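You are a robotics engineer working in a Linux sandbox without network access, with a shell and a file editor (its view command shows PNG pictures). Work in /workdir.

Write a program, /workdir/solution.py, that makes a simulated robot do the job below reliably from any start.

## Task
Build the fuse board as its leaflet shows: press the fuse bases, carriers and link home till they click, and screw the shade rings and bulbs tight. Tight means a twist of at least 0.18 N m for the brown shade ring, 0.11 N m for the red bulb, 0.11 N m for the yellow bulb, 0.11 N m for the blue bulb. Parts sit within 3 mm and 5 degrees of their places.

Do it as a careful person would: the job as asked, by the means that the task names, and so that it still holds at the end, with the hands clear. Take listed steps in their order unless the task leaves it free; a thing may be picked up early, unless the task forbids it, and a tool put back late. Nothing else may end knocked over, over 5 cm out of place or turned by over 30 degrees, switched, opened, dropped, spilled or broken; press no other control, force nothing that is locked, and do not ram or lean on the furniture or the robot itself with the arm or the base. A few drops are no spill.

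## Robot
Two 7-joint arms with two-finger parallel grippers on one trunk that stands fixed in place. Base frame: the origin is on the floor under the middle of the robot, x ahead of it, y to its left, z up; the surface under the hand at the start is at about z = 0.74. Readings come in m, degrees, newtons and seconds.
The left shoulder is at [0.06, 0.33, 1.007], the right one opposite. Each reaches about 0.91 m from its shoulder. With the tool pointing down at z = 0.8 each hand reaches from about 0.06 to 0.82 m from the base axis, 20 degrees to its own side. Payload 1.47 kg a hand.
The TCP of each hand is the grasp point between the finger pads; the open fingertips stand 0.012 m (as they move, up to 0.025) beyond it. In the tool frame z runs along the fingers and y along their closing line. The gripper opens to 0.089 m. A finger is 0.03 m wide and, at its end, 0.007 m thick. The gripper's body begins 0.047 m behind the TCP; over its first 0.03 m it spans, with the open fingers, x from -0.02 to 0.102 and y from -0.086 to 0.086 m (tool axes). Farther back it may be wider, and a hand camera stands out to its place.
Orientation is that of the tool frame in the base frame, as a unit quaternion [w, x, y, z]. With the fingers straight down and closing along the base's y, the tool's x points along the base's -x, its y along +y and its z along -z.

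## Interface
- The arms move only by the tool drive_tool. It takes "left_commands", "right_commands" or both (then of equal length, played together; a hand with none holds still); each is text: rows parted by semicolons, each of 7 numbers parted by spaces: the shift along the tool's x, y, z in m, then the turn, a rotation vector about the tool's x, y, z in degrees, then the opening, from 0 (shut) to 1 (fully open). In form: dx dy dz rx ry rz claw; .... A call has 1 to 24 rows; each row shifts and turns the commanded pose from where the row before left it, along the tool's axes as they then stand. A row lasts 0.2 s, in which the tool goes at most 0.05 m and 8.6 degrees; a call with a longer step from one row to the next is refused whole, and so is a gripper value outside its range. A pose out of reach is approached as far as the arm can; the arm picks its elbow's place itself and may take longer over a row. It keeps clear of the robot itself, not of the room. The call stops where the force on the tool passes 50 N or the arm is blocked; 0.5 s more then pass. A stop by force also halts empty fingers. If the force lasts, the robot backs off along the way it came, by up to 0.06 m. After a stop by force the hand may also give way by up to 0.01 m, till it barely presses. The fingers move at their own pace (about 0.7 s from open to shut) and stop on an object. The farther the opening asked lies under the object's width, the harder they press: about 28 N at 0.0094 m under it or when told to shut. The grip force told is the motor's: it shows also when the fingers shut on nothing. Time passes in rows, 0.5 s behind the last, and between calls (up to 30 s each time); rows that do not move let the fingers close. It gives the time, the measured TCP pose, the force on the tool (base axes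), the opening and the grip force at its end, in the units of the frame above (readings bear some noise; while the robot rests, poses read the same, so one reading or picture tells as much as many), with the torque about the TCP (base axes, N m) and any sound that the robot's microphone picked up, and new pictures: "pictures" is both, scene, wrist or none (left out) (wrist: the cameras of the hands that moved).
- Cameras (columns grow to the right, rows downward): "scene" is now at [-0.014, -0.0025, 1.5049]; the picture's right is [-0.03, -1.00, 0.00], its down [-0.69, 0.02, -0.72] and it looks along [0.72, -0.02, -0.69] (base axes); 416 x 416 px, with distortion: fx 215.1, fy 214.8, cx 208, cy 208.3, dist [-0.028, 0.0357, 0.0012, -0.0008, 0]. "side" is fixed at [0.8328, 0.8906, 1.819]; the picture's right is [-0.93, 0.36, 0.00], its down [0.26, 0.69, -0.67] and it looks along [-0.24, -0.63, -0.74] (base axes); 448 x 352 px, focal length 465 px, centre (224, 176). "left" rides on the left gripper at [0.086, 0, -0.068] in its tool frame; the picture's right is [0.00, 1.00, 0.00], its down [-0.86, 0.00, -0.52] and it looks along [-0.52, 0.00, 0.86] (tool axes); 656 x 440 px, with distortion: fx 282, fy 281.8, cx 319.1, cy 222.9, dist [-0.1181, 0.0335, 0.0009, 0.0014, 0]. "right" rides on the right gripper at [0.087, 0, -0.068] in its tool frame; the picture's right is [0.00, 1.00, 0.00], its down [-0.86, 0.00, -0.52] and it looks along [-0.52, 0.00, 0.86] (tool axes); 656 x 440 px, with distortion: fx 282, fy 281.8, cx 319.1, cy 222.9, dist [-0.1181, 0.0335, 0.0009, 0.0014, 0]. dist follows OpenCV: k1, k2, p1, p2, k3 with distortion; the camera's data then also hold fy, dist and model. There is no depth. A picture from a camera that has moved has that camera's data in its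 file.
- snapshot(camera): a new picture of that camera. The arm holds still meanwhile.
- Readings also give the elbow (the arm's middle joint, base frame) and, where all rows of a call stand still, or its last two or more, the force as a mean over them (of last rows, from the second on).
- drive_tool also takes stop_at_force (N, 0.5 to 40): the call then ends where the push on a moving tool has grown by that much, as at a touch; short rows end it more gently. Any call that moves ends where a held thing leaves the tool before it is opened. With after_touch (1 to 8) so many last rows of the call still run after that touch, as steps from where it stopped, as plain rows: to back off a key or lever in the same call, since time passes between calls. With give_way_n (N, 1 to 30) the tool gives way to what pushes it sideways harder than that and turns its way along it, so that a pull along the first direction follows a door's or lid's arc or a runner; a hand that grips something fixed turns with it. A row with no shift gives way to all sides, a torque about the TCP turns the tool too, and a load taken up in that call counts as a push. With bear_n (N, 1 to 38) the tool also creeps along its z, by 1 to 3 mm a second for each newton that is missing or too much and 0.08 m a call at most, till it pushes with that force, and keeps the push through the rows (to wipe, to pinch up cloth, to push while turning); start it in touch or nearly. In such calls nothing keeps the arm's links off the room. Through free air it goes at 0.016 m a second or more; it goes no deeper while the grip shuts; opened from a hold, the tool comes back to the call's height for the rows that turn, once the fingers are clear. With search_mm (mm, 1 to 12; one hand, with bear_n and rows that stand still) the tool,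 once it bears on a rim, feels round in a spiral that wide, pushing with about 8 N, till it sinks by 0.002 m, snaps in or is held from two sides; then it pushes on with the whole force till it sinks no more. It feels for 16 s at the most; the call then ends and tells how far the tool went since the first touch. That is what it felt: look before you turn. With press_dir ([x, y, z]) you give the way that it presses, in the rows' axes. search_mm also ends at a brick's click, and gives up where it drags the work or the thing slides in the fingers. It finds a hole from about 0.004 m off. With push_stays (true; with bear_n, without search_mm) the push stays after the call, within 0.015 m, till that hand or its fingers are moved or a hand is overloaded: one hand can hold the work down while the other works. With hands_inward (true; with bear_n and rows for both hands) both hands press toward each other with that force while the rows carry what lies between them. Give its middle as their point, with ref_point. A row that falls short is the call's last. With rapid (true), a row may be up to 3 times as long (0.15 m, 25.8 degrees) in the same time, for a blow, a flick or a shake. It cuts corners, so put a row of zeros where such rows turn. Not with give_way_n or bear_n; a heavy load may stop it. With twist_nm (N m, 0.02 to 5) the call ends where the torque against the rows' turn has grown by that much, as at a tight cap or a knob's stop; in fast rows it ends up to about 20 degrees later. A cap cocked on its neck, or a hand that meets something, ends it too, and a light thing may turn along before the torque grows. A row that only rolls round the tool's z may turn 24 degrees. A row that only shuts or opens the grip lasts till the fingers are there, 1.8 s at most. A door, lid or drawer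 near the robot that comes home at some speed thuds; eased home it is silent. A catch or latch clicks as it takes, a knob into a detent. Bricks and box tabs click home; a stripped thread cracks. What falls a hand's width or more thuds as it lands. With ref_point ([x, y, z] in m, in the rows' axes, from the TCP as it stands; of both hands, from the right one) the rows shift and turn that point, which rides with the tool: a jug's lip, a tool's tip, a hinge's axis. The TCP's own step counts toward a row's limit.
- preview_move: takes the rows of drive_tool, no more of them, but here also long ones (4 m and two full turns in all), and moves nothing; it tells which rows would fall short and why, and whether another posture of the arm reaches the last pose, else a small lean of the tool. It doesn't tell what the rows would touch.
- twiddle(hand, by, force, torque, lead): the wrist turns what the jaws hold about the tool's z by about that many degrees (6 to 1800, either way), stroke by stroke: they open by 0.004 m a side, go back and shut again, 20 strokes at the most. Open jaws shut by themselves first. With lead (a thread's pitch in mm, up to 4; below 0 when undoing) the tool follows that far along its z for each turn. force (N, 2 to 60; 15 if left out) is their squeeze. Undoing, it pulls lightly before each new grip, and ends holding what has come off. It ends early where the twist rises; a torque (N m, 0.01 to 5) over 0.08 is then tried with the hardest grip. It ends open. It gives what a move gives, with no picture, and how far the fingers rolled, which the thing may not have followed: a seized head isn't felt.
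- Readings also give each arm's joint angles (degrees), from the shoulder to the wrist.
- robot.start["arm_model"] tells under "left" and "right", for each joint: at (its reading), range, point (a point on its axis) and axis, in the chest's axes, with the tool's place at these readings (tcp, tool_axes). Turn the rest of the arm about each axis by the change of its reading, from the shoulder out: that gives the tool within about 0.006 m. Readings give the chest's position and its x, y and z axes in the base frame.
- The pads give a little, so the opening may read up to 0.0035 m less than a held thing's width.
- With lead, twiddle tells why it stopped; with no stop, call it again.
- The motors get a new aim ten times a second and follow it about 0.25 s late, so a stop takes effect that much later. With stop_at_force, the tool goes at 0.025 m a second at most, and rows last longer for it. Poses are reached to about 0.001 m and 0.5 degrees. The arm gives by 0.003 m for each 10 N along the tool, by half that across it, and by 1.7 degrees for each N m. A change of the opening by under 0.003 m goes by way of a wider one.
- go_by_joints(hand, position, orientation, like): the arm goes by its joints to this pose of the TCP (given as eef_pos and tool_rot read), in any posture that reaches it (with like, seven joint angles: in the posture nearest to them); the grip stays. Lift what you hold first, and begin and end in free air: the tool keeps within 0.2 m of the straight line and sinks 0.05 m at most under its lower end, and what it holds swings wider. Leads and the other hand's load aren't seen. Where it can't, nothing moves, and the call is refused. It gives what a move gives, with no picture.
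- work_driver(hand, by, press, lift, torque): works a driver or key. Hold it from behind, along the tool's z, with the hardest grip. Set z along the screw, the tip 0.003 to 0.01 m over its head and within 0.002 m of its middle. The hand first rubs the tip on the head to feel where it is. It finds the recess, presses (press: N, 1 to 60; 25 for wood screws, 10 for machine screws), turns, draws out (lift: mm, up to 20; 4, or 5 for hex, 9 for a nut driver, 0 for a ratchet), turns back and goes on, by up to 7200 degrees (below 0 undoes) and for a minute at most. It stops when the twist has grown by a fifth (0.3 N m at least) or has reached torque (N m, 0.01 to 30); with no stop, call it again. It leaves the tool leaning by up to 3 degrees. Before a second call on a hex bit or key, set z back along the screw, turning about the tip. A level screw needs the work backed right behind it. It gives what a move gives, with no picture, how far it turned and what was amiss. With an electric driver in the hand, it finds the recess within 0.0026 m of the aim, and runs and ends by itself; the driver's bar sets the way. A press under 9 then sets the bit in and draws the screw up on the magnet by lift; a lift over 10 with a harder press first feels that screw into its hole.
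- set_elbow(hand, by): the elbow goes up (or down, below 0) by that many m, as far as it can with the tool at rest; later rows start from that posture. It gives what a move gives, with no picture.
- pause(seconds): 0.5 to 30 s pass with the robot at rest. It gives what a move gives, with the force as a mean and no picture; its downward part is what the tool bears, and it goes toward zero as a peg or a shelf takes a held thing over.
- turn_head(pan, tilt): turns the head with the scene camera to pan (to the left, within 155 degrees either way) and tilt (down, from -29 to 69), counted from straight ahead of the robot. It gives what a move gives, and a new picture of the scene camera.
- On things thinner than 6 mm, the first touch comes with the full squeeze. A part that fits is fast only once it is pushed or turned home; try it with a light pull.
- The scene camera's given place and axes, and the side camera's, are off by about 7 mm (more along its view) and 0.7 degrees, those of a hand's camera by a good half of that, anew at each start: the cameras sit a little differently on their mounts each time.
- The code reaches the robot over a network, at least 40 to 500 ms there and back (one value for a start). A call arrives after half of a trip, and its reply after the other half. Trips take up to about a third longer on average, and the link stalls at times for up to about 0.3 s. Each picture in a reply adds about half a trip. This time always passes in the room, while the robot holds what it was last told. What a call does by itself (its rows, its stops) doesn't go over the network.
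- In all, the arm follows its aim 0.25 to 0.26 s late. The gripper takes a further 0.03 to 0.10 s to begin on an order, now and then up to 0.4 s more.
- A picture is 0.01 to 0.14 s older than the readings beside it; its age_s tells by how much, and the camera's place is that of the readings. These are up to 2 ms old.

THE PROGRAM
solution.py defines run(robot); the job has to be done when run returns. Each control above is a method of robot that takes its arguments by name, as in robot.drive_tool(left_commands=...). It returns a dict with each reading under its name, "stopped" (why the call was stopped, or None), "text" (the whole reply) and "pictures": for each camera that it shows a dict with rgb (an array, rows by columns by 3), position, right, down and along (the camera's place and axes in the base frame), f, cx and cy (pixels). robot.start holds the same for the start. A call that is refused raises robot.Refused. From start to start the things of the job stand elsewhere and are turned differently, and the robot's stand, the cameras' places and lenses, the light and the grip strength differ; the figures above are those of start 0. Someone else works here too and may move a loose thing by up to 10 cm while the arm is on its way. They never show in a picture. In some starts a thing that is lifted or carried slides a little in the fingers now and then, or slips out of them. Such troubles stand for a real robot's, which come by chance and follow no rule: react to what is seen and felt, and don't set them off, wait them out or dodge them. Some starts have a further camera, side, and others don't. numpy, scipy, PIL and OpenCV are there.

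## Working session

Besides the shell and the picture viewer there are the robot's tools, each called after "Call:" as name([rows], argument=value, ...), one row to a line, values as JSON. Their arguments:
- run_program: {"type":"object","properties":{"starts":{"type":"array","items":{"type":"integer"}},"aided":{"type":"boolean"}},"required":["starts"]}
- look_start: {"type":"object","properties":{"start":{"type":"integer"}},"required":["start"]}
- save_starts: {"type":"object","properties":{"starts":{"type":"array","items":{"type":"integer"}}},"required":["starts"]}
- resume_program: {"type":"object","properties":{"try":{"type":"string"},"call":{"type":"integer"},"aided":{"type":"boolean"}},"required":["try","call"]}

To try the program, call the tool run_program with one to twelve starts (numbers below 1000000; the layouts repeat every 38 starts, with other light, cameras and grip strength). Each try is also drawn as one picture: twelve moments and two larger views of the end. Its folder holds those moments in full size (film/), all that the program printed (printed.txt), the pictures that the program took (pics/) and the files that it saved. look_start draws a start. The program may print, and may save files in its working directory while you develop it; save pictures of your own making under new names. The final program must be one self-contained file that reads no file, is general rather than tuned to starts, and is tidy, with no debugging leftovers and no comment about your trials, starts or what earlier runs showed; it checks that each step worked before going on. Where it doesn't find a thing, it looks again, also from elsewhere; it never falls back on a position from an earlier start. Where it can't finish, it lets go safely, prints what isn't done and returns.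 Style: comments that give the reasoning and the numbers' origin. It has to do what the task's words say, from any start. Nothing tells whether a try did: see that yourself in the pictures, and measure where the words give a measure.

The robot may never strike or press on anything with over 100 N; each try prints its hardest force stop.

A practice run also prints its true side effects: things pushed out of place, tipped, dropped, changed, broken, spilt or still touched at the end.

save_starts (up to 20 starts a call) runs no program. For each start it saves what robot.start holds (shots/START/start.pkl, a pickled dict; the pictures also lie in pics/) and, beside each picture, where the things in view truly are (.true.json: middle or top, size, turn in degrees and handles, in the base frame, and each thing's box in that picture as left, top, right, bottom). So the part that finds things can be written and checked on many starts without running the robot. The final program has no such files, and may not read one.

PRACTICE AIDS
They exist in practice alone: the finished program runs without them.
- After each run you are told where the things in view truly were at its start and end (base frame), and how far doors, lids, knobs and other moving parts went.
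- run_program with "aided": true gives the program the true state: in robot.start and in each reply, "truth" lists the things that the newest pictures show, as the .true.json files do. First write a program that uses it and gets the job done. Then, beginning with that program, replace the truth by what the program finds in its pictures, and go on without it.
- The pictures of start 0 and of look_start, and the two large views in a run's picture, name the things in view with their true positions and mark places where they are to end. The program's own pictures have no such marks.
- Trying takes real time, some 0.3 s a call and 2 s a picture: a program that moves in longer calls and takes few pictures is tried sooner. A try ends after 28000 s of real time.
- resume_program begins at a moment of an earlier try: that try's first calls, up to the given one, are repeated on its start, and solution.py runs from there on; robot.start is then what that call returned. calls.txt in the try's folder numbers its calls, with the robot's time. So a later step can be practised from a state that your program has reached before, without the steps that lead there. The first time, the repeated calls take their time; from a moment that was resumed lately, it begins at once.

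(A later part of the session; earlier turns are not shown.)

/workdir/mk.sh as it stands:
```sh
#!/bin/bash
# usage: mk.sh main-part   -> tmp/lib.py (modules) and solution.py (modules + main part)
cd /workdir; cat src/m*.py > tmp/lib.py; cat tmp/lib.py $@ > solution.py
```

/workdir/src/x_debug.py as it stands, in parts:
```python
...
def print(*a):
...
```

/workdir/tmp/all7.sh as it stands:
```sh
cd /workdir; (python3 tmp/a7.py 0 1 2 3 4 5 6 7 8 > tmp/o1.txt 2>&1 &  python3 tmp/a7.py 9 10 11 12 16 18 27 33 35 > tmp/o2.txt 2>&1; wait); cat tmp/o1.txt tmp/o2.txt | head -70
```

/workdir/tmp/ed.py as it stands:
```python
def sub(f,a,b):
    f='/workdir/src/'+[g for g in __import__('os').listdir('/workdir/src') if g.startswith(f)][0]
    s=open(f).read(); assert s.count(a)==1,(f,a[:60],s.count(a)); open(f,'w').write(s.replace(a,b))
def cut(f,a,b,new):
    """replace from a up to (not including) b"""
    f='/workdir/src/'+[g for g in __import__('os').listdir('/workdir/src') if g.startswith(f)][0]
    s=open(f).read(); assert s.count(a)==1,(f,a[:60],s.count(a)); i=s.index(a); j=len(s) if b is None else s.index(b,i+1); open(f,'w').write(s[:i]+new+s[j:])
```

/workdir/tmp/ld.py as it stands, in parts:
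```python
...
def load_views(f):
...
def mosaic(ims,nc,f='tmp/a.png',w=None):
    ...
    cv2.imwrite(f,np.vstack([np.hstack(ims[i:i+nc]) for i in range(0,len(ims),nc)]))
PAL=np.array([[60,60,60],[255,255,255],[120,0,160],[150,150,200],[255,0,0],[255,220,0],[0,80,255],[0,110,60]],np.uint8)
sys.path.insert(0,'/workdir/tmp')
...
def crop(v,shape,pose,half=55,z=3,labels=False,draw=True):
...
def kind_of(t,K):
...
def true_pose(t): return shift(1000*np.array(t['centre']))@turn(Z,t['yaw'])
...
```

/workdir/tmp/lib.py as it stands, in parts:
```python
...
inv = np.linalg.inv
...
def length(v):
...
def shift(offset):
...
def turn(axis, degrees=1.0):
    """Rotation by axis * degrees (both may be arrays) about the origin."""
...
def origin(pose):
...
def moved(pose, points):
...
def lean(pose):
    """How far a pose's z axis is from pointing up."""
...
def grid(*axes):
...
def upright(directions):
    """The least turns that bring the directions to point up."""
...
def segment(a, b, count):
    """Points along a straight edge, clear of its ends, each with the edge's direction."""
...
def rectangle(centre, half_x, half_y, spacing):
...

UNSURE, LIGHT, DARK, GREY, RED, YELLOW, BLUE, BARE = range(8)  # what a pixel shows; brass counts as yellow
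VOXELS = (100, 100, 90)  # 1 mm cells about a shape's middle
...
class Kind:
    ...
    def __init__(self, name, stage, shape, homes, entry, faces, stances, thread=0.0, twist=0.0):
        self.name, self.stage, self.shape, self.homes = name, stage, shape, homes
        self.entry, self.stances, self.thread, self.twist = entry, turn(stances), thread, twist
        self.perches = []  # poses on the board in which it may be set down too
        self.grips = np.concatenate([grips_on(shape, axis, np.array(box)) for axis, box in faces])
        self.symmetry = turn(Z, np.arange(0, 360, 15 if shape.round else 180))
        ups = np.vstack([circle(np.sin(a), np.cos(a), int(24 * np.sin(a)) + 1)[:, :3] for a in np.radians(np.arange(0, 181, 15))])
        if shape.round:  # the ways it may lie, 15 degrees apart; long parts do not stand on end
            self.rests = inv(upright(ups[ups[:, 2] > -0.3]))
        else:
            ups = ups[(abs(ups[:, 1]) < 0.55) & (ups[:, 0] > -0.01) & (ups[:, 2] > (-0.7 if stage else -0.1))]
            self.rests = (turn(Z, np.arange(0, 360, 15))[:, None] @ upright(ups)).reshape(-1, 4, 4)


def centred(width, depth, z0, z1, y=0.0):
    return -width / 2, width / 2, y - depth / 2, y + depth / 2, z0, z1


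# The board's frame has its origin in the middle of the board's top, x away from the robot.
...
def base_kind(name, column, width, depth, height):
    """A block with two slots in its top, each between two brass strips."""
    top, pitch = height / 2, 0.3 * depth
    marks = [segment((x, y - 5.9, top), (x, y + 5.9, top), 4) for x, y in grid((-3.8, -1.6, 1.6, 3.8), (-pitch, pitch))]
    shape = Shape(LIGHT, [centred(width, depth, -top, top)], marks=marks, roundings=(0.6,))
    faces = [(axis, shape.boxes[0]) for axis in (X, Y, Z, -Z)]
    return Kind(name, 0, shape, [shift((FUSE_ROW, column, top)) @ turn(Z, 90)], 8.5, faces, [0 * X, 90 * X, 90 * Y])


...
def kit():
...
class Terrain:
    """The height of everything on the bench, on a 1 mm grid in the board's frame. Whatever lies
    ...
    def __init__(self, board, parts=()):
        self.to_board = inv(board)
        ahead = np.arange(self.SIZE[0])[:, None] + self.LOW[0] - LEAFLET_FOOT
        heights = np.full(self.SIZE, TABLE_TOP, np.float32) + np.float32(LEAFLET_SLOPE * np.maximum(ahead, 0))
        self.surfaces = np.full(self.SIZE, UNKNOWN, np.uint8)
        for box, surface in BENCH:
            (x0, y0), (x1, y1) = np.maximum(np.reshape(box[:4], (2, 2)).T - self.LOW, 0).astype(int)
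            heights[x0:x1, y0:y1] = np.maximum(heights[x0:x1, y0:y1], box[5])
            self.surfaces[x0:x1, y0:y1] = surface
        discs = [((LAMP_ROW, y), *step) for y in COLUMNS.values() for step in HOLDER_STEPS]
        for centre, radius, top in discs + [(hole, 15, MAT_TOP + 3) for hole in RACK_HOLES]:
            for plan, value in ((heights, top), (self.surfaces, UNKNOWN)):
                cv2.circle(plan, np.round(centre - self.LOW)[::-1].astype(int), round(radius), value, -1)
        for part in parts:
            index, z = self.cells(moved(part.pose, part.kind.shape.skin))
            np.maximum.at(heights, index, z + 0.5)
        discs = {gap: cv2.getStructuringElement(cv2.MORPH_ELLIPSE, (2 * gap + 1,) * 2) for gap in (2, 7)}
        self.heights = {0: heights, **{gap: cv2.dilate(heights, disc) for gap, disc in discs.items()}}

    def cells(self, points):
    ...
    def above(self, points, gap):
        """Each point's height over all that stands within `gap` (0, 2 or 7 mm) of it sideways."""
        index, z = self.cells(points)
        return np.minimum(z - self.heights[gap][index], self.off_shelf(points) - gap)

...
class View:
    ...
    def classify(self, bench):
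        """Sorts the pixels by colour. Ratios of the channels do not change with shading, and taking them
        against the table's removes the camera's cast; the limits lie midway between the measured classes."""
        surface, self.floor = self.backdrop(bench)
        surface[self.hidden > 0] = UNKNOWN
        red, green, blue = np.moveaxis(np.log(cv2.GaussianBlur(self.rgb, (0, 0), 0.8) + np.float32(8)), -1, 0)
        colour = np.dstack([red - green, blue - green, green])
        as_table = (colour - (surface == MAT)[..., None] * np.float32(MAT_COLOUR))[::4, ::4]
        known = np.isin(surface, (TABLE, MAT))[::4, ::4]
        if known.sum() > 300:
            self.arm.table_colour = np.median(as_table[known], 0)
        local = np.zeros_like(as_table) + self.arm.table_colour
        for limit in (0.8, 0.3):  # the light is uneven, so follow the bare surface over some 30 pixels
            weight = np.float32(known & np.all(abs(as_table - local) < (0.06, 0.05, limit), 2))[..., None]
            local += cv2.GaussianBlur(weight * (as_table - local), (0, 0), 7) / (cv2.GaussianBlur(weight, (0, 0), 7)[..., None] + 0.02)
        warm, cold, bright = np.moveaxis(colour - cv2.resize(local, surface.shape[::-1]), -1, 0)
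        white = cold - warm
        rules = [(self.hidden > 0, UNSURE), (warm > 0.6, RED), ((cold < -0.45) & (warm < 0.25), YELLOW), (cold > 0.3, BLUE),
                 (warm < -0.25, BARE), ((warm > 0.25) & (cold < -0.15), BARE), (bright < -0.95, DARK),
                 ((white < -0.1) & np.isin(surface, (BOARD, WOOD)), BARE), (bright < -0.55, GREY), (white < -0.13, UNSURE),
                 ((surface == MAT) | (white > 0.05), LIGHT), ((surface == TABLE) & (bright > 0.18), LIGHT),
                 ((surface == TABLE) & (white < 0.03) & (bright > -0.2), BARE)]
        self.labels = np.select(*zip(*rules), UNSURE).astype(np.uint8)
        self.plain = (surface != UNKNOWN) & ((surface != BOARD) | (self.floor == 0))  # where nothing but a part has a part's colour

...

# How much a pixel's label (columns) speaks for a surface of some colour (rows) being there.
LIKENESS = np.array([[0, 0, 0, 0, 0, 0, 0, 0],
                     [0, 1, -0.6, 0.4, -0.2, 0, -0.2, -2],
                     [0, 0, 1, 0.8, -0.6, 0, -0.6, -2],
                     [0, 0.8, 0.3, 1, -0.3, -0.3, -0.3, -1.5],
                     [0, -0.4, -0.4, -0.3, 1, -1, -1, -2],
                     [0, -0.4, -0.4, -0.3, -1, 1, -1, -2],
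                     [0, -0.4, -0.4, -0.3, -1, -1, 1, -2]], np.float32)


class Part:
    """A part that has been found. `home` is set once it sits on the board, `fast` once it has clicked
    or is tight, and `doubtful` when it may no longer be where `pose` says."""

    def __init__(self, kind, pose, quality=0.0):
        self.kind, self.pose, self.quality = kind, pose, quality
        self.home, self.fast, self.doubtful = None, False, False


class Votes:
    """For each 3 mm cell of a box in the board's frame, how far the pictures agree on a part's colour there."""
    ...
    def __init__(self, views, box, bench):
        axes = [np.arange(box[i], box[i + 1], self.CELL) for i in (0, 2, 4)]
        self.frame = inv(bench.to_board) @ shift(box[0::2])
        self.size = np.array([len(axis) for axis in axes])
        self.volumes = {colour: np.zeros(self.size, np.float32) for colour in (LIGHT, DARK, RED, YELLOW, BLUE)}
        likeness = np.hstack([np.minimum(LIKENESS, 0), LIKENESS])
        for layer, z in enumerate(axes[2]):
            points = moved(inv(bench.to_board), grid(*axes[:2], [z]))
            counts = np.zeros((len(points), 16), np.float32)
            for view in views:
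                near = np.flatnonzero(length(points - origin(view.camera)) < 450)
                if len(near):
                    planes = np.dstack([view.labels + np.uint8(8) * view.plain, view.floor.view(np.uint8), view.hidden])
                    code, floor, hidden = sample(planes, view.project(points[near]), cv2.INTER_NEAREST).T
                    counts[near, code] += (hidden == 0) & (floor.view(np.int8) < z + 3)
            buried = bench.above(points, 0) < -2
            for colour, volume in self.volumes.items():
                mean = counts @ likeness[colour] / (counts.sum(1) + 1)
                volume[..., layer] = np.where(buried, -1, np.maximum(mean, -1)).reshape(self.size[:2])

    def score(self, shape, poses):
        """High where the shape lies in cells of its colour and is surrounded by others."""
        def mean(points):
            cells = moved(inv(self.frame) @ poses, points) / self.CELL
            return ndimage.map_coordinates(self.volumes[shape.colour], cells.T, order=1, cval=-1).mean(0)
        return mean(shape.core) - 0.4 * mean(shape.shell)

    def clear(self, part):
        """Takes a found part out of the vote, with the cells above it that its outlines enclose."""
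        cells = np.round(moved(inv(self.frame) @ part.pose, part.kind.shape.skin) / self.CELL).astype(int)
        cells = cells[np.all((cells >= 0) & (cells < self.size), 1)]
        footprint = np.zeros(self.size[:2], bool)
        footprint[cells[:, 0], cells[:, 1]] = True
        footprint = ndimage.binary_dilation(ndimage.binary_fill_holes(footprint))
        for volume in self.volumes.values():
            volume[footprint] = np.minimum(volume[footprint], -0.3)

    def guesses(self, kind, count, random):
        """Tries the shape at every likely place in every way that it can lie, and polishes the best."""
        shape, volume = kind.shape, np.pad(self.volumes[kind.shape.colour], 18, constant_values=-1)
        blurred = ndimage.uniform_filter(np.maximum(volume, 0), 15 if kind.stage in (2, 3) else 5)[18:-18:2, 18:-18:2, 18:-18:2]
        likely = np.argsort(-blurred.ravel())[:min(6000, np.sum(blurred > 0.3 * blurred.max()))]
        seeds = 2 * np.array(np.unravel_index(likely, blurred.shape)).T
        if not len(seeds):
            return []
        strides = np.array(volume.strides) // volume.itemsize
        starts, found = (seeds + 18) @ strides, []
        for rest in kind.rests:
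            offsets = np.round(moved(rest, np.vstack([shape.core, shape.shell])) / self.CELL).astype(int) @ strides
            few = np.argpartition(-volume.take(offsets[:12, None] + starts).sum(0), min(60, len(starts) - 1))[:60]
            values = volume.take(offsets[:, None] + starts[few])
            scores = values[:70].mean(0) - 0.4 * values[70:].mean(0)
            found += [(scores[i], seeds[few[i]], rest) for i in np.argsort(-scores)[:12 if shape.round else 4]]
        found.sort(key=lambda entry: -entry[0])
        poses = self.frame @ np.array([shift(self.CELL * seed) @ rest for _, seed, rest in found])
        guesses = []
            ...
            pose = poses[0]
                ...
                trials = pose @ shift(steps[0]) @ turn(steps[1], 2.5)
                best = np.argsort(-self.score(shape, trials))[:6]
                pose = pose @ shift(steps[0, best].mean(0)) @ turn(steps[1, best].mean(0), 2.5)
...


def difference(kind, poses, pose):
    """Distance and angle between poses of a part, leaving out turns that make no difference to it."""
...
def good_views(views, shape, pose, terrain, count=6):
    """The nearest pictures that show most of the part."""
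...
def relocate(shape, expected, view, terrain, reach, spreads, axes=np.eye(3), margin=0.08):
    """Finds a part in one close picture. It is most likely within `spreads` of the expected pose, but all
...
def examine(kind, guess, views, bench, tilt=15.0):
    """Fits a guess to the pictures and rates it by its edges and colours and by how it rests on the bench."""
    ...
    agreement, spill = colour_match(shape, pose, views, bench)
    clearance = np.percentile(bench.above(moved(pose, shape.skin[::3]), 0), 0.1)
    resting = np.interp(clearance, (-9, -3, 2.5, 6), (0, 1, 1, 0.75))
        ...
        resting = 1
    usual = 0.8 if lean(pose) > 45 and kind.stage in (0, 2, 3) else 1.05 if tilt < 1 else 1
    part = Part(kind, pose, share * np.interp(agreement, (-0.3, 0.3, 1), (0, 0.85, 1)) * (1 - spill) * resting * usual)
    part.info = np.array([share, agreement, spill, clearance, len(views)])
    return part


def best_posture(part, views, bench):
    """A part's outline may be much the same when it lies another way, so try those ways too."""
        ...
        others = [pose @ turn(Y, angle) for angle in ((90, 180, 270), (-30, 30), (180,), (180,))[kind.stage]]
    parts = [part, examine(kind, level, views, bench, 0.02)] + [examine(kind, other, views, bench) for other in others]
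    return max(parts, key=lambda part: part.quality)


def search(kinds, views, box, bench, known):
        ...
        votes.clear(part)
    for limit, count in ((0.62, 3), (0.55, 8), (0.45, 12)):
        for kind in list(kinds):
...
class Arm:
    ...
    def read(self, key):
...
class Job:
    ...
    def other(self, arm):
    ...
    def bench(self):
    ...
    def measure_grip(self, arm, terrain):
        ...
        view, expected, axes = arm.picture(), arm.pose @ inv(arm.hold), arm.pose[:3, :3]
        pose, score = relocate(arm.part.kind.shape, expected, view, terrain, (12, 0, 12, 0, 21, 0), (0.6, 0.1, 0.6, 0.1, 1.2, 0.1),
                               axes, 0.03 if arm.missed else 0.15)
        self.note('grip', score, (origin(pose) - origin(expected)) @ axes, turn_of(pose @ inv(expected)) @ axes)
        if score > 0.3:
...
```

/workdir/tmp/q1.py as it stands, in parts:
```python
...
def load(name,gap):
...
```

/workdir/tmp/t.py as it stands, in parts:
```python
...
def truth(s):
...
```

```bash
cd /workdir; cat > tmp/d1.py <<'EOF'
exec(open('tmp/lib.py').read()); exec(open('tmp/ld.py').read())
K=kit(); ims=[]
for a in sys.argv[1:]:
    s,nm=a.split(':'); s=int(s); board,V=load_views(f'data/{s}.pkl'); b=Terrain(board); T=truth(s)
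    for v in V: v.classify(b)
    _,F=pickle.load(open(f'data/found{s}.pk','rb'))
    for t in T:
        if nm not in t['name'] or any(n in t['name'] and length(origin(p)-1000*np.array(t['centre']))<8 for n,p,q in F): continue
        k=kind_of(t,K); p=examine(k,true_pose(t),V,b); print(a,origin(b.to_board@p.pose).round(),t['tilt'],f'{p.quality:.2f}',getattr(p,'info',None))
        for v in good_views(V,k.shape,p.pose,b)[:3]: ims+=[crop(v,k.shape,p.pose,50,2),crop(v,k.shape,p.pose,50,2,True,False)]
mosaic(ims,6)
EOF
python3 tmp/d1.py 1:dome 2:dome 4:dome 8:dome 27:dome 1:base 0:bulb
```

```text
1:dome [-159. -166.  -23.] 16 0.51 [0.66 0.25 0.   0.61 6.  ]
2:dome [-169. -140.  -24.] 13 0.57 [0.86 0.16 0.   0.49 6.  ]
4:dome [-162. -119.  -23.] 15 0.54 [0.91 0.12 0.   0.48 6.  ]
8:dome [-163.  -88.  -24.] 14 0.63 [0.91 0.19 0.   0.43 6.  ]
27:dome [-168.   43.  -30.] 0 0.00 [  0.85   0.23   0.   -10.03   6.  ]
1:base [-178.  175.  -21.] 9 0.66 [0.78 0.31 0.01 0.44 6.  ]
0:bulb [ 165. -246.    6.] 0 0.00 [  0.87   0.39   0.   -13.22   6.  ]
```

View /workdir/tmp/a.png

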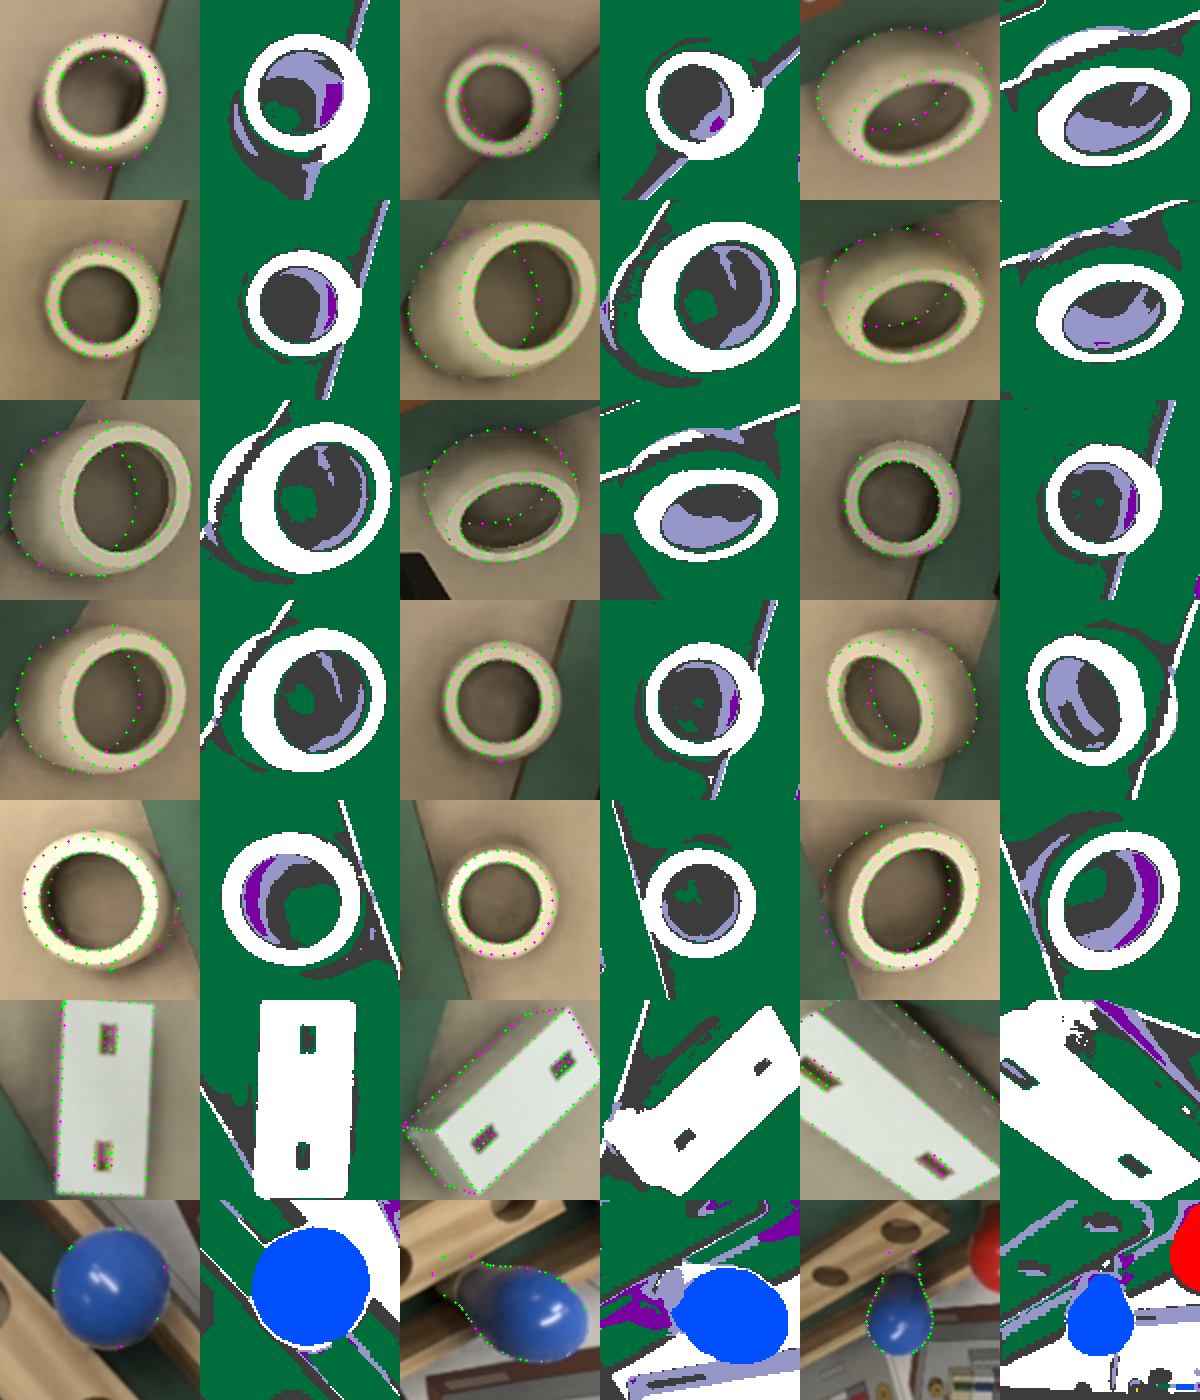

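```bash
cd /workdir; cat > tmp/e.py <<'EOF'
exec(open('/workdir/tmp/ed.py').read())
sub('m1','BLUE, BARE = range(8)  # what a pixel shows; brass counts as yellow','BLUE, BARE, BEIGE = range(9)  # what a pixel shows; brass is yellow')
sub('m4','(bright > -0.2), BARE)]','(bright > -0.2), BEIGE)]')
cut('m5','# How much a pixel','class Part','''# How much a pixel's label (columns) speaks for a surface of some colour (rows) being there.
# The shaded sides of a light part may look just like the beige table.
LIKENESS = np.array([[0, 0, 0, 0, 0, 0, 0, 0, 0],
                     [0, 1, -0.6, 0.4, -0.2, 0, -0.2, -2, -0.5],
                     [0, 0, 1, 0.8, -0.6, 0, -0.6, -2, -2],
                     [0, 0.8, 0.3, 1, -0.3, -0.3, -0.3, -1.5, -0.5],
                     [0, -0.4, -0.4, -0.3, 1, -1, -1, -2, -2],
                     [0, -0.4, -0.4, -0.3, -1, 1, -1, -2, -2],
                     [0, -0.4, -0.4, -0.3, -1, -1, 1, -2, -2]], np.float32)


''')
sub('m5','np.zeros((len(points), 16), np.float32)','np.zeros((len(points), 18), np.float32)')
sub('m5','np.uint8(8) * view.plain','np.uint8(9) * view.plain')
sub('m3','''        self.heights = {0: heights, **{gap: cv2.dilate(heights, disc) for gap, disc in discs.items()}}
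''','''        self.heights = {gap: cv2.dilate(heights, disc) for gap, disc in discs.items()}
        self.heights.update({0: heights, -2: cv2.erode(heights, discs[2])})
''')
sub('m3','`gap` (0, 2 or 7 mm)','`gap` (-2, 0, 2 or 7 mm)')
sub('m5','shape.skin[::3]), 0), 0.1)','shape.skin[::3]), -2), 0.1)')
sub('m5','''    usual = 0.8 if lean(pose) > 45 and kind.stage in (0, 2, 3) else 1.05 if tilt < 1 else 1
''','''    if kind.stage == 4:  # a bulb stands straight or lies; most other parts keep the right way up
        usual = 0.75 if 2 < lean(pose) < 50 else 1
    else:
        usual = 0.8 if lean(pose) > 45 and kind.stage != 1 else 1.05 if tilt < 1 else 1
''')
sub('m1','''    """A block with two slots in its top, each between two brass strips."""''','''    """A block with two brass-lined slots in its top."""''')
sub('m1','[segment((x, y - 5.9, top), (x, y + 5.9, top), 4) for x, y in grid((-3.8, -1.6, 1.6, 3.8), (-pitch, pitch))]','[rectangle((0, y, top + 0.2), 3.8, 5.9, 3) for y in (-pitch, pitch)]')
sub('m8','''        pose, score = relocate(arm.part.kind.shape, expected, view, terrain, (12, 0, 12, 0, 21, 0), (0.6, 0.1, 0.6, 0.1, 1.2, 0.1),
                               axes, 0.03 if arm.missed else 0.15)
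''','''        spreads = (0.6, 0.4, 0.6, 1.5, 1.5, 1.5) if arm.part.kind.stage == 4 else (0.6, 0.1, 0.6, 0.1, 1.2, 0.1)  # a globe may sit any way
        pose, score = relocate(arm.part.kind.shape, expected, view, terrain, (12, 0, 12, 0, 21, 0), spreads, axes, 0.03 if arm.missed else 0.15)
''')
EOF
python3 tmp/e.py; ./mk.sh src/x_debug.py; sed -i 's/\[0,110,60\]\]/[0,110,60],[150,120,70]]/' tmp/ld.py; time bash tmp/all7.sh
```

```text
start 0 16 29.3 missing [] maxerr 1.9
    medium fuse base 0.67 [0.88 0.84 0.01 1.06 6.  ] [-0.35  0.16  0.19] 170/10 [-169.   74.  -22.]
    small fuse carrier 0.66 [0.74 0.77 0.06 2.32 6.  ] [-0.74 -0.38  1.75] 105/107 [143. 371. -16.]
start 1 16 28.7 missing [] maxerr 0.7
    red bulb 0.55 [0.63 0.4  0.   0.13 6.  ] [ 0.36  0.28 -0.53] 0/0 [ 130. -285.   10.]
start 2 11 32.6 missing ['large fuse base', 'small fuse carrier', 'lamp dome'] maxerr 1.6
start 3 16 32.3 missing [] maxerr 1.2
    small fuse base 0.67 [0.89 0.79 0.01 1.12 6.  ] [0.69 0.1  0.28] 168/13 [-172.  334.  -25.]
start 4 16 22.9 missing [] maxerr 1.3
start 5 16 23.1 missing [] maxerr 1.5
    small fuse carrier 0.58 [0.63 0.68 0.   1.29 6.  ] [-1.01  0.67  0.91] 100/107 [-172.  179.  -29.]
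start 6 15 33.5 missing ['medium fuse base'] maxerr 1.5
    shade ring 0.57 [0.86 0.15 0.01 0.14 6.  ] [-0.01  0.3   0.8 ] 0/0 [  21. -206.  -23.]
start 7 16 22.0 missing [] maxerr 1.7
start 8 16 21.2 missing [] maxerr 0.9
start 9 15 33.1 missing ['lamp dome'] maxerr 1.7
start 10 16 32.5 missing [] maxerr 1.7
    medium fuse base 0.66 [0.86 0.86 0.01 1.94 6.  ] [ 0.54 -0.03  1.59] 159/22 [-174.  288.  -23.]
start 11 16 29.1 missing [] maxerr 1.0
start 12 16 23.1 missing [] maxerr 2.4
    medium fuse base 0.60 [0.64 0.72 0.01 0.84 6.  ] [-1.12  1.47  1.6 ] 9/11 [-166.  132.  -21.]
start 16 14 35.9 missing ['large fuse base', 'small fuse carrier'] maxerr 1.2
start 18 16 26.8 missing [] maxerr 1.2
start 27 16 17.5 missing [] maxerr 1.0
start 33 16 24.0 missing [] maxerr 1.4
    medium fuse base 0.65 [0.89 0.64 0.   1.14 6.  ] [-0.53 -0.36  1.19] 171/10 [-172.  185.  -22.]
start 35 16 21.3 missing [] maxerr 0.8
real	4m11.516s
user	8m10.096s
sys	0m5.279s
```

```bash
cd /workdir; cat > tmp/d2.py <<'EOF'
exec(open('tmp/lib.py').read()); exec(open('tmp/ld.py').read())
ims=[]
for s in map(int,sys.argv[1:]):
    board,V=load_views(f'data/{s}.pkl'); b=Terrain(board)
    for v in V: v.classify(b)
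    W=Votes(V,np.array([-350,250,-530,425,-45,55]),b); vol=W.volumes[LIGHT]
    a=np.uint8(np.clip(vol.max(2)*127+127,0,255))[::-1,::-1]; c=np.uint8(np.clip(np.maximum(vol,0).sum(2)*25,0,255))[::-1,::-1]
    ims+=[cv2.resize(np.dstack([x]*3),None,fx=2,fy=2,interpolation=0) for x in (a,c)]
mosaic(ims,2)
EOF
python3 tmp/d2.py 2 16 9
```

```text
(no output)
```

View /workdir/tmp/a.png

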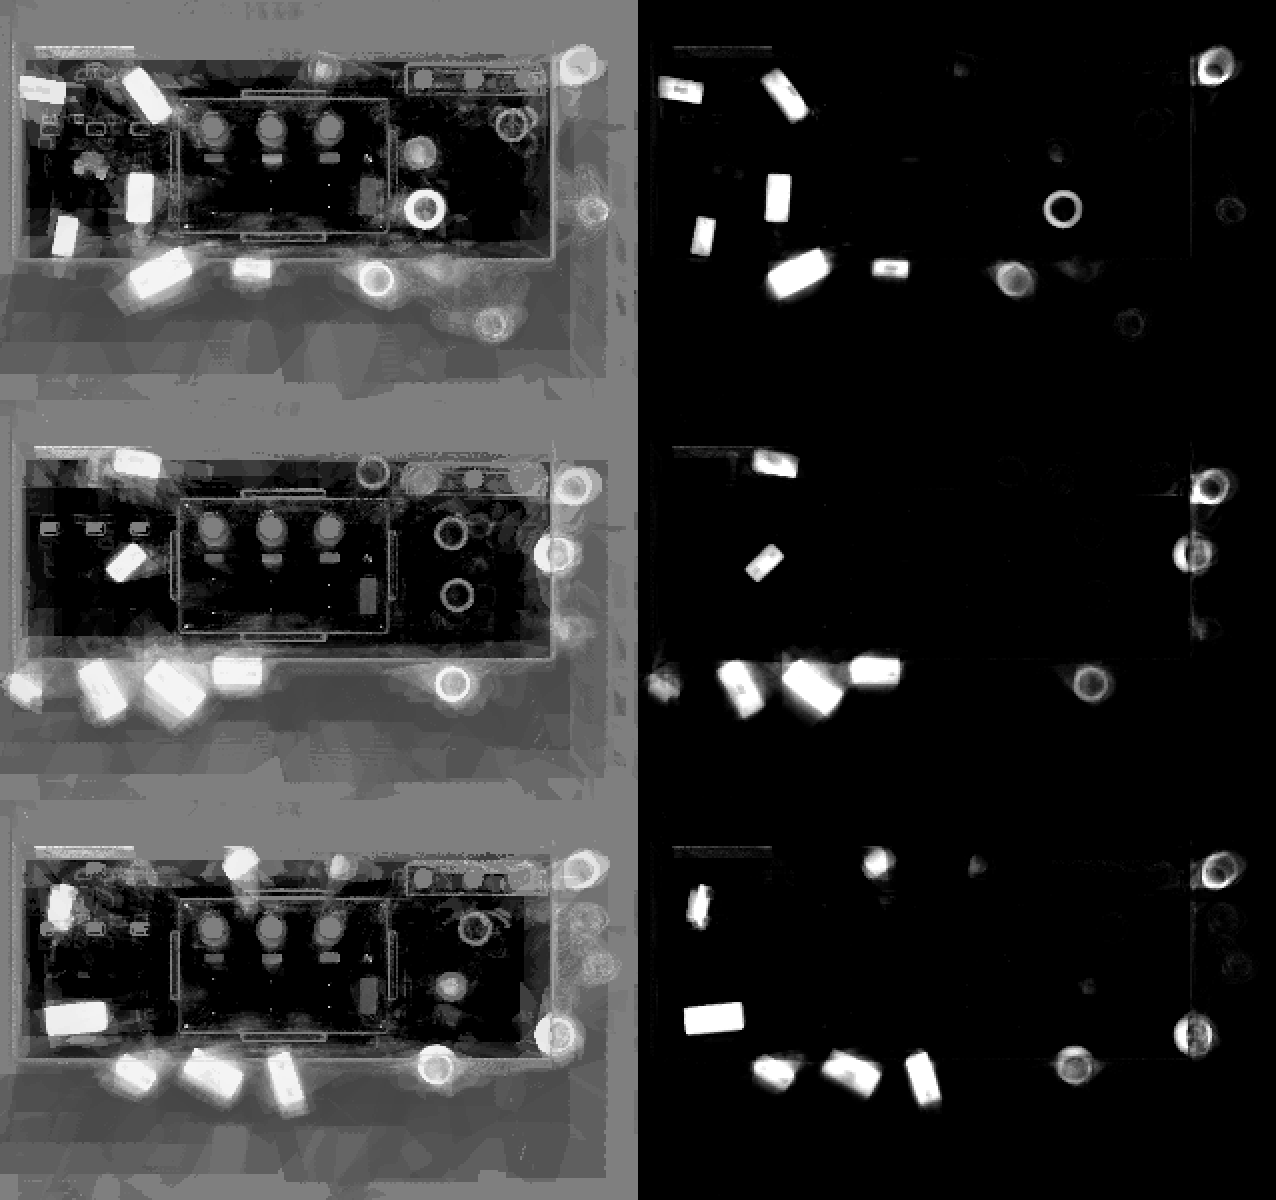

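```bash
cd /workdir; cat > tmp/d3.py <<'EOF'
exec(open('tmp/lib.py').read()); exec(open('tmp/ld.py').read())
K=kit()
for a in sys.argv[1:]:
    s,nm=a.split(':'); s=int(s); board,V=load_views(f'data/{s}.pkl'); b=Terrain(board); T=truth(s); nm=nm.replace('_',' ')
    for v in V: v.classify(b)
    W=Votes(V,np.array([-350,250,-530,425,-45,55]),b); t=[t for t in T if nm in t['name']][0]; k=kind_of(t,K)
    p0=examine(k,true_pose(t),V,b); print(a,t['tilt'],f'{p0.quality:.2f}',p0.info,lean(p0.pose).round(),'vote',W.score(k.shape,p0.pose[None]))
    f=examine(k,p0.pose@turn(Y,180),V,b); print('  flipped',f'{f.quality:.2f}',f.info); f=examine(k,f.pose@turn(Y,180),V,b); print('  back',f'{f.quality:.2f}',f.info)
    for g in W.guesses(k,8,np.random.default_rng(0)):
        if length(origin(g-p0.pose))<30:
            p=examine(k,g,V,b); print('   ',origin(g-p0.pose),difference(k,g,p0.pose)[1].round(),W.score(k.shape,g[None]),'->',origin(p.pose-p0.pose),difference(k,p.pose,p0.pose)[1].round(),f'{p.quality:.2f}',p.info)
EOF
python3 tmp/d3.py 2:large_fuse_base 16:large_fuse_base 6:medium_fuse_base > tmp/o1.txt & python3 tmp/d3.py 0:medium_fuse_base 3:small_fuse_base 33:medium_fuse_base > tmp/o2.txt; wait; cat tmp/o1.txt tmp/o2.txt
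```

```text
2:large_fuse_base 13 0.87 [0.9  0.85 0.   1.12 6.  ] 12.0 vote [0.69]
  flipped 0.72 [0.93 0.85 0.   1.16 6.  ]
  back 0.87 [0.9  0.85 0.   1.11 6.  ]
    [-4.66  1.38 -4.27] 101.0 [0.75] -> [-1.32  1.37 -4.4 ] 100.0 0.00 [  0.28   0.82   0.36 -10.63   6.  ]
    [3.21 1.85 2.61] 87.0 [0.75] -> [ 4.4   1.29 -0.07] 93.0 0.11 [ 0.39  0.82  0.3  -5.8   6.  ]
    [-4.85  1.4  -3.35] 80.0 [0.75] -> [-1.27  0.23 -5.12] 84.0 0.00 [  0.29   0.81   0.31 -10.12   6.  ]
    [-3.33 -0.44 -0.8 ] 47.0 [0.75] -> [-3.35 -1.88 -0.55] 42.0 0.11 [ 0.3   0.8   0.17 -6.12  6.  ]
    [3.17 2.84 9.29] 89.0 [0.71] -> [2.44 3.95 3.87] 93.0 0.07 [ 0.35  0.85  0.3  -6.89  6.  ]
16:large_fuse_base 8 0.75 [0.81 0.64 0.   1.67 6.  ] 8.0 vote [0.56]
  flipped 0.68 [0.92 0.64 0.   2.15 6.  ]
  back 0.75 [0.82 0.64 0.   1.67 6.  ]
    [-7.37  5.89  1.66] 39.0 [0.7] -> [-4.72  3.45  7.74] 50.0 0.25 [0.35 0.8  0.06 2.57 6.  ]
    [-5.87  6.29  4.57] 43.0 [0.71] -> [-4.4   3.39  8.99] 49.0 0.26 [0.37 0.79 0.05 2.65 6.  ]
    [-8.36  4.23 -2.12] 102.0 [0.7] -> [-3.42  2.73  2.96] 92.0 0.18 [0.26 0.67 0.09 0.16 6.  ]
6:medium_fuse_base 13 0.81 [0.86 0.87 0.03 0.75 6.  ] 12.0 vote [0.63]
  flipped 0.69 [0.92 0.87 0.03 0.78 6.  ]
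  back 0.81 [0.85 0.87 0.03 0.75 6.  ]
0:medium_fuse_base 10 0.79 [0.83 0.84 0.01 1.01 6.  ] 10.0 vote [0.64]
  flipped 0.68 [0.89 0.84 0.01 1.04 6.  ]
  back 0.79 [0.83 0.84 0.01 1.01 6.  ]
3:small_fuse_base 13 0.81 [0.86 0.79 0.01 1.16 6.  ] 12.0 vote [0.56]
  flipped 0.67 [0.88 0.79 0.01 1.12 6.  ]
  back 0.81 [0.86 0.79 0.01 1.15 6.  ]
33:medium_fuse_base 10 0.79 [0.85 0.64 0.   1.1  6.  ] 10.0 vote [0.52]
  flipped 0.65 [0.89 0.64 0.   1.15 6.  ]
  back 0.79 [0.85 0.64 0.   1.1  6.  ]
```

```bash
cd /workdir; cat > tmp/e.py <<'EOF'
exec(open('/workdir/tmp/ed.py').read())
sub('m1','''            self.rests = (turn(Z, np.arange(0, 360, 15))[:, None] @ upright(ups)).reshape(-1, 4, 4)
''','''            self.rests = (turn(Z, np.arange(0, 360, 15))[:, None] @ upright(ups)).reshape(-1, 4, 4)

    def oddness(self, poses):
        """0 where the part leans as it usually does (the mat's edge adds up to 20 degrees), up to 1 where not."""
        usual = np.r_[0, lean(self.stances) * (self.stage in (1, 4))]
        return np.clip(abs(lean(poses)[..., None] - usual).min(-1) / 15 - 1.2, 0, 1)
''')
cut('m5','    def score(self, shape','    def clear','''    def score(self, kind, poses):
        """High where the part lies in cells of its colour and is surrounded by others."""
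        def mean(points):
            cells = moved(inv(self.frame) @ poses, points) / self.CELL
            return ndimage.map_coordinates(self.volumes[kind.shape.colour], cells.T, order=1, cval=-1).mean(0)
        return mean(kind.shape.core) - 0.4 * mean(kind.shape.shell) - 0.2 * kind.oddness(poses)

    def blobs(self, colour):
        """The biggest patches of a colour, seen from above."""
        mass = ndimage.uniform_filter(np.maximum(self.volumes[colour], 0).sum(2), 3)
        patches, count = ndimage.label(ndimage.binary_fill_holes(mass > 0.7))
        order = np.argsort(-ndimage.sum(mass, patches, np.arange(count) + 1))
        return [ndimage.binary_dilation(patches == index + 1, iterations=4)[..., None] for index in order[:5]]

''')
sub('m5','def guesses(self, kind, count, random):','def guesses(self, kind, count, random, region):')
sub('m5','''        blurred = ndimage.uniform_filter(np.maximum(volume, 0), 15 if kind.stage in (2, 3) else 5)[18:-18:2, 18:-18:2, 18:-18:2]
''','''        blurred = ndimage.uniform_filter(np.maximum(volume, 0), 15 if kind.stage in (2, 3) else 5)
        blurred = (blurred[18:-18, 18:-18, 18:-18] * region)[::2, ::2, ::2]
''')
sub('m5','''        for rest in kind.rests:
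''','''        for rest, odd in zip(kind.rests, kind.oddness(kind.rests)):
''')
sub('m5','0.4 * values[70:].mean(0)\n','0.4 * values[70:].mean(0) - 0.2 * odd\n')
sub('m5','self.score(shape, trials)','self.score(kind, trials)')
cut('m5','    if kind.stage == 4:  # a bulb stands','    part = Part(kind, pose, share','''    wobbly = kind.stage == 4 and 2 < lean(pose) < 50  # a bulb stands straight or lies
    usual = 0.75 if wobbly else 1.05 if tilt < 1 else 1 - 0.2 * kind.oddness(pose)
''')
sub('m5','''    parts = [part, examine(kind, level, views, bench, 0.02)] + [examine(kind, other, views, bench) for other in others]
    return max(parts, key=lambda part: part.quality)
''','''    parts = [examine(kind, level, views, bench, 0.02)] + [examine(kind, other, views, bench) for other in [level, *others]]
    best = max([part, *parts], key=lambda part: part.quality)
    return best_posture(best, views, bench) if best.quality > part.quality + 0.08 else best
''')
cut('m5','    for limit, count in ((0.62, 3)',None,'''    for limit, count in ((0.62, 3), (0.55, 8), (0.45, 4)):
        for kind in list(kinds):
            groups = [votes.guesses(kind, count, random, region) for region in (votes.blobs(kind.shape.colour) if count == 4 else [1])]
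            if count == 8:  # colours tell little on the holders, so parts that have begun to go in are tried outright
                groups.append([inv(bench.to_board) @ shift(z * Z) @ home for home in kind.homes for z in np.arange(2, kind.entry, 5)])
            parts = []
            for guesses in groups:
                fits = [examine(kind, guess, views, bench) for guess in guesses]
                fits = [part for part in fits if all(length(origin(part.pose - other.pose)) > 15 for other in known + found)]
                parts += [best_posture(part, views, bench) for part in sorted(fits, key=lambda part: part.quality)[-1:] if part.quality > 0.1]
            best = max(parts, key=lambda part: part.quality, default=None)
            if best and best.quality > limit:
                kinds.remove(kind)
                found.append(best)
                votes.clear(best)
    return found

''')
EOF
python3 tmp/e.py; ./mk.sh src/x_debug.py; time bash tmp/all7.sh
```

```text
start 0 16 23.3 missing [] maxerr 1.9
    small fuse carrier 0.66 [0.74 0.77 0.06 2.3  6.  ] [-0.74 -0.38  1.75] 105/107 [143. 371. -16.]
start 1 16 23.7 missing [] maxerr 0.7
    red bulb 0.59 [0.65 0.4  0.   0.28 6.  ] [ 0.44  0.42 -0.38] 0/0 [ 130. -285.   10.]
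start 2 16 21.4 missing [] maxerr 1.6
start 3 16 27.4 missing [] maxerr 0.8
start 4 16 21.4 missing [] maxerr 1.4
start 5 16 22.1 missing [] maxerr 1.0
    small fuse carrier 0.59 [0.64 0.65 0.   0.56 6.  ] [-0.28  0.59  0.62] 110/107 [-171.  178.  -30.]
start 6 16 24.5 missing [] maxerr 1.3
    shade ring 0.58 [0.86 0.15 0.   0.15 6.  ] [0.   0.3  0.81] 0/0 [  21. -206.  -23.]
start 7 16 25.3 missing [] maxerr 1.6
start 8 16 24.4 missing [] maxerr 0.9
start 9 15 28.5 missing ['lamp dome'] maxerr 1.7
    shade ring 0.67 [0.67 0.86 0.02 0.44 6.  ] [0.05 0.65 1.62] 0/0 [  68. -456.  -35.]
start 10 16 34.8 missing [] maxerr 1.6
start 11 16 21.7 missing [] maxerr 1.0
start 12 16 23.6 missing [] maxerr 1.3
start 16 16 21.3 missing [] maxerr 1.2
start 18 16 20.3 missing [] maxerr 1.3
start 27 16 23.7 missing [] maxerr 1.0
start 33 16 25.6 missing [] maxerr 1.4
start 35 16 21.3 missing [] maxerr 0.8
real	3m46.011s
user	7m14.374s
sys	0m5.084s
```

```bash
cd /workdir; ls; ls src tmp | head -100; wc -l src/*.py solution.py
```

```text
data
dev
mk.sh
pics
runs
shots
solution.py
src
start0
tmp
src:
m0_base.py
m1_models.py
m2_arm.py
m3_terrain.py
m4_view.py
m5_find.py
m6_motion.py
m7_plan.py
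m8_job.py
x_debug.py
x_leg.py
x_survey.py
x_track.py

tmp:
a.png
a1.py
a2.py
a3.py
a4.py
a5.py
a6.py
a7.py
a8.py
a9.py
all7.sh
allp.sh
b.png
b.py
board_rough.pkl
c1.py
c2.py
cal.py
cal2.py
cal3.py
cal4.py
cal5.py
close.pk
col.pkl
d1.py
d2.py
d3.py
e.py
e0.png
e1.png
e10.png
e11.png
e12.png
e13.png
e14.png
e15.png
e2.png
e3.png
e4.png
e5.png
e6.png
e7.png
e8.png
e9.png
ed.py
f.py
fake.py
g.py
g2.py
g3.py
g4.py
g5.py
k.py
k2.py
k3.py
k4.py
ld.py
lib.py
m.py
mount0.npy
mount_left.npy
mount_right.npy
mount_right2.npy
o.py
o1.txt
o2.txt
p1.py
p2.py
q1.py
q2.py
q3.py
q4.py
q5.py
resume.txt
s1.py
s2.py
s3.py
t.py
v.py
   118 src/m0_base.py
   177 src/m1_models.py
   101 src/m2_arm.py
    55 src/m3_terrain.py
   237 src/m4_view.py
   255 src/m5_find.py
   209 src/m6_motion.py
   160 src/m7_plan.py
   358 src/m8_job.py
    81 src/x_debug.py
    17 src/x_leg.py
    54 src/x_survey.py
    10 src/x_track.py
  1751 solution.py
  3583 total
```

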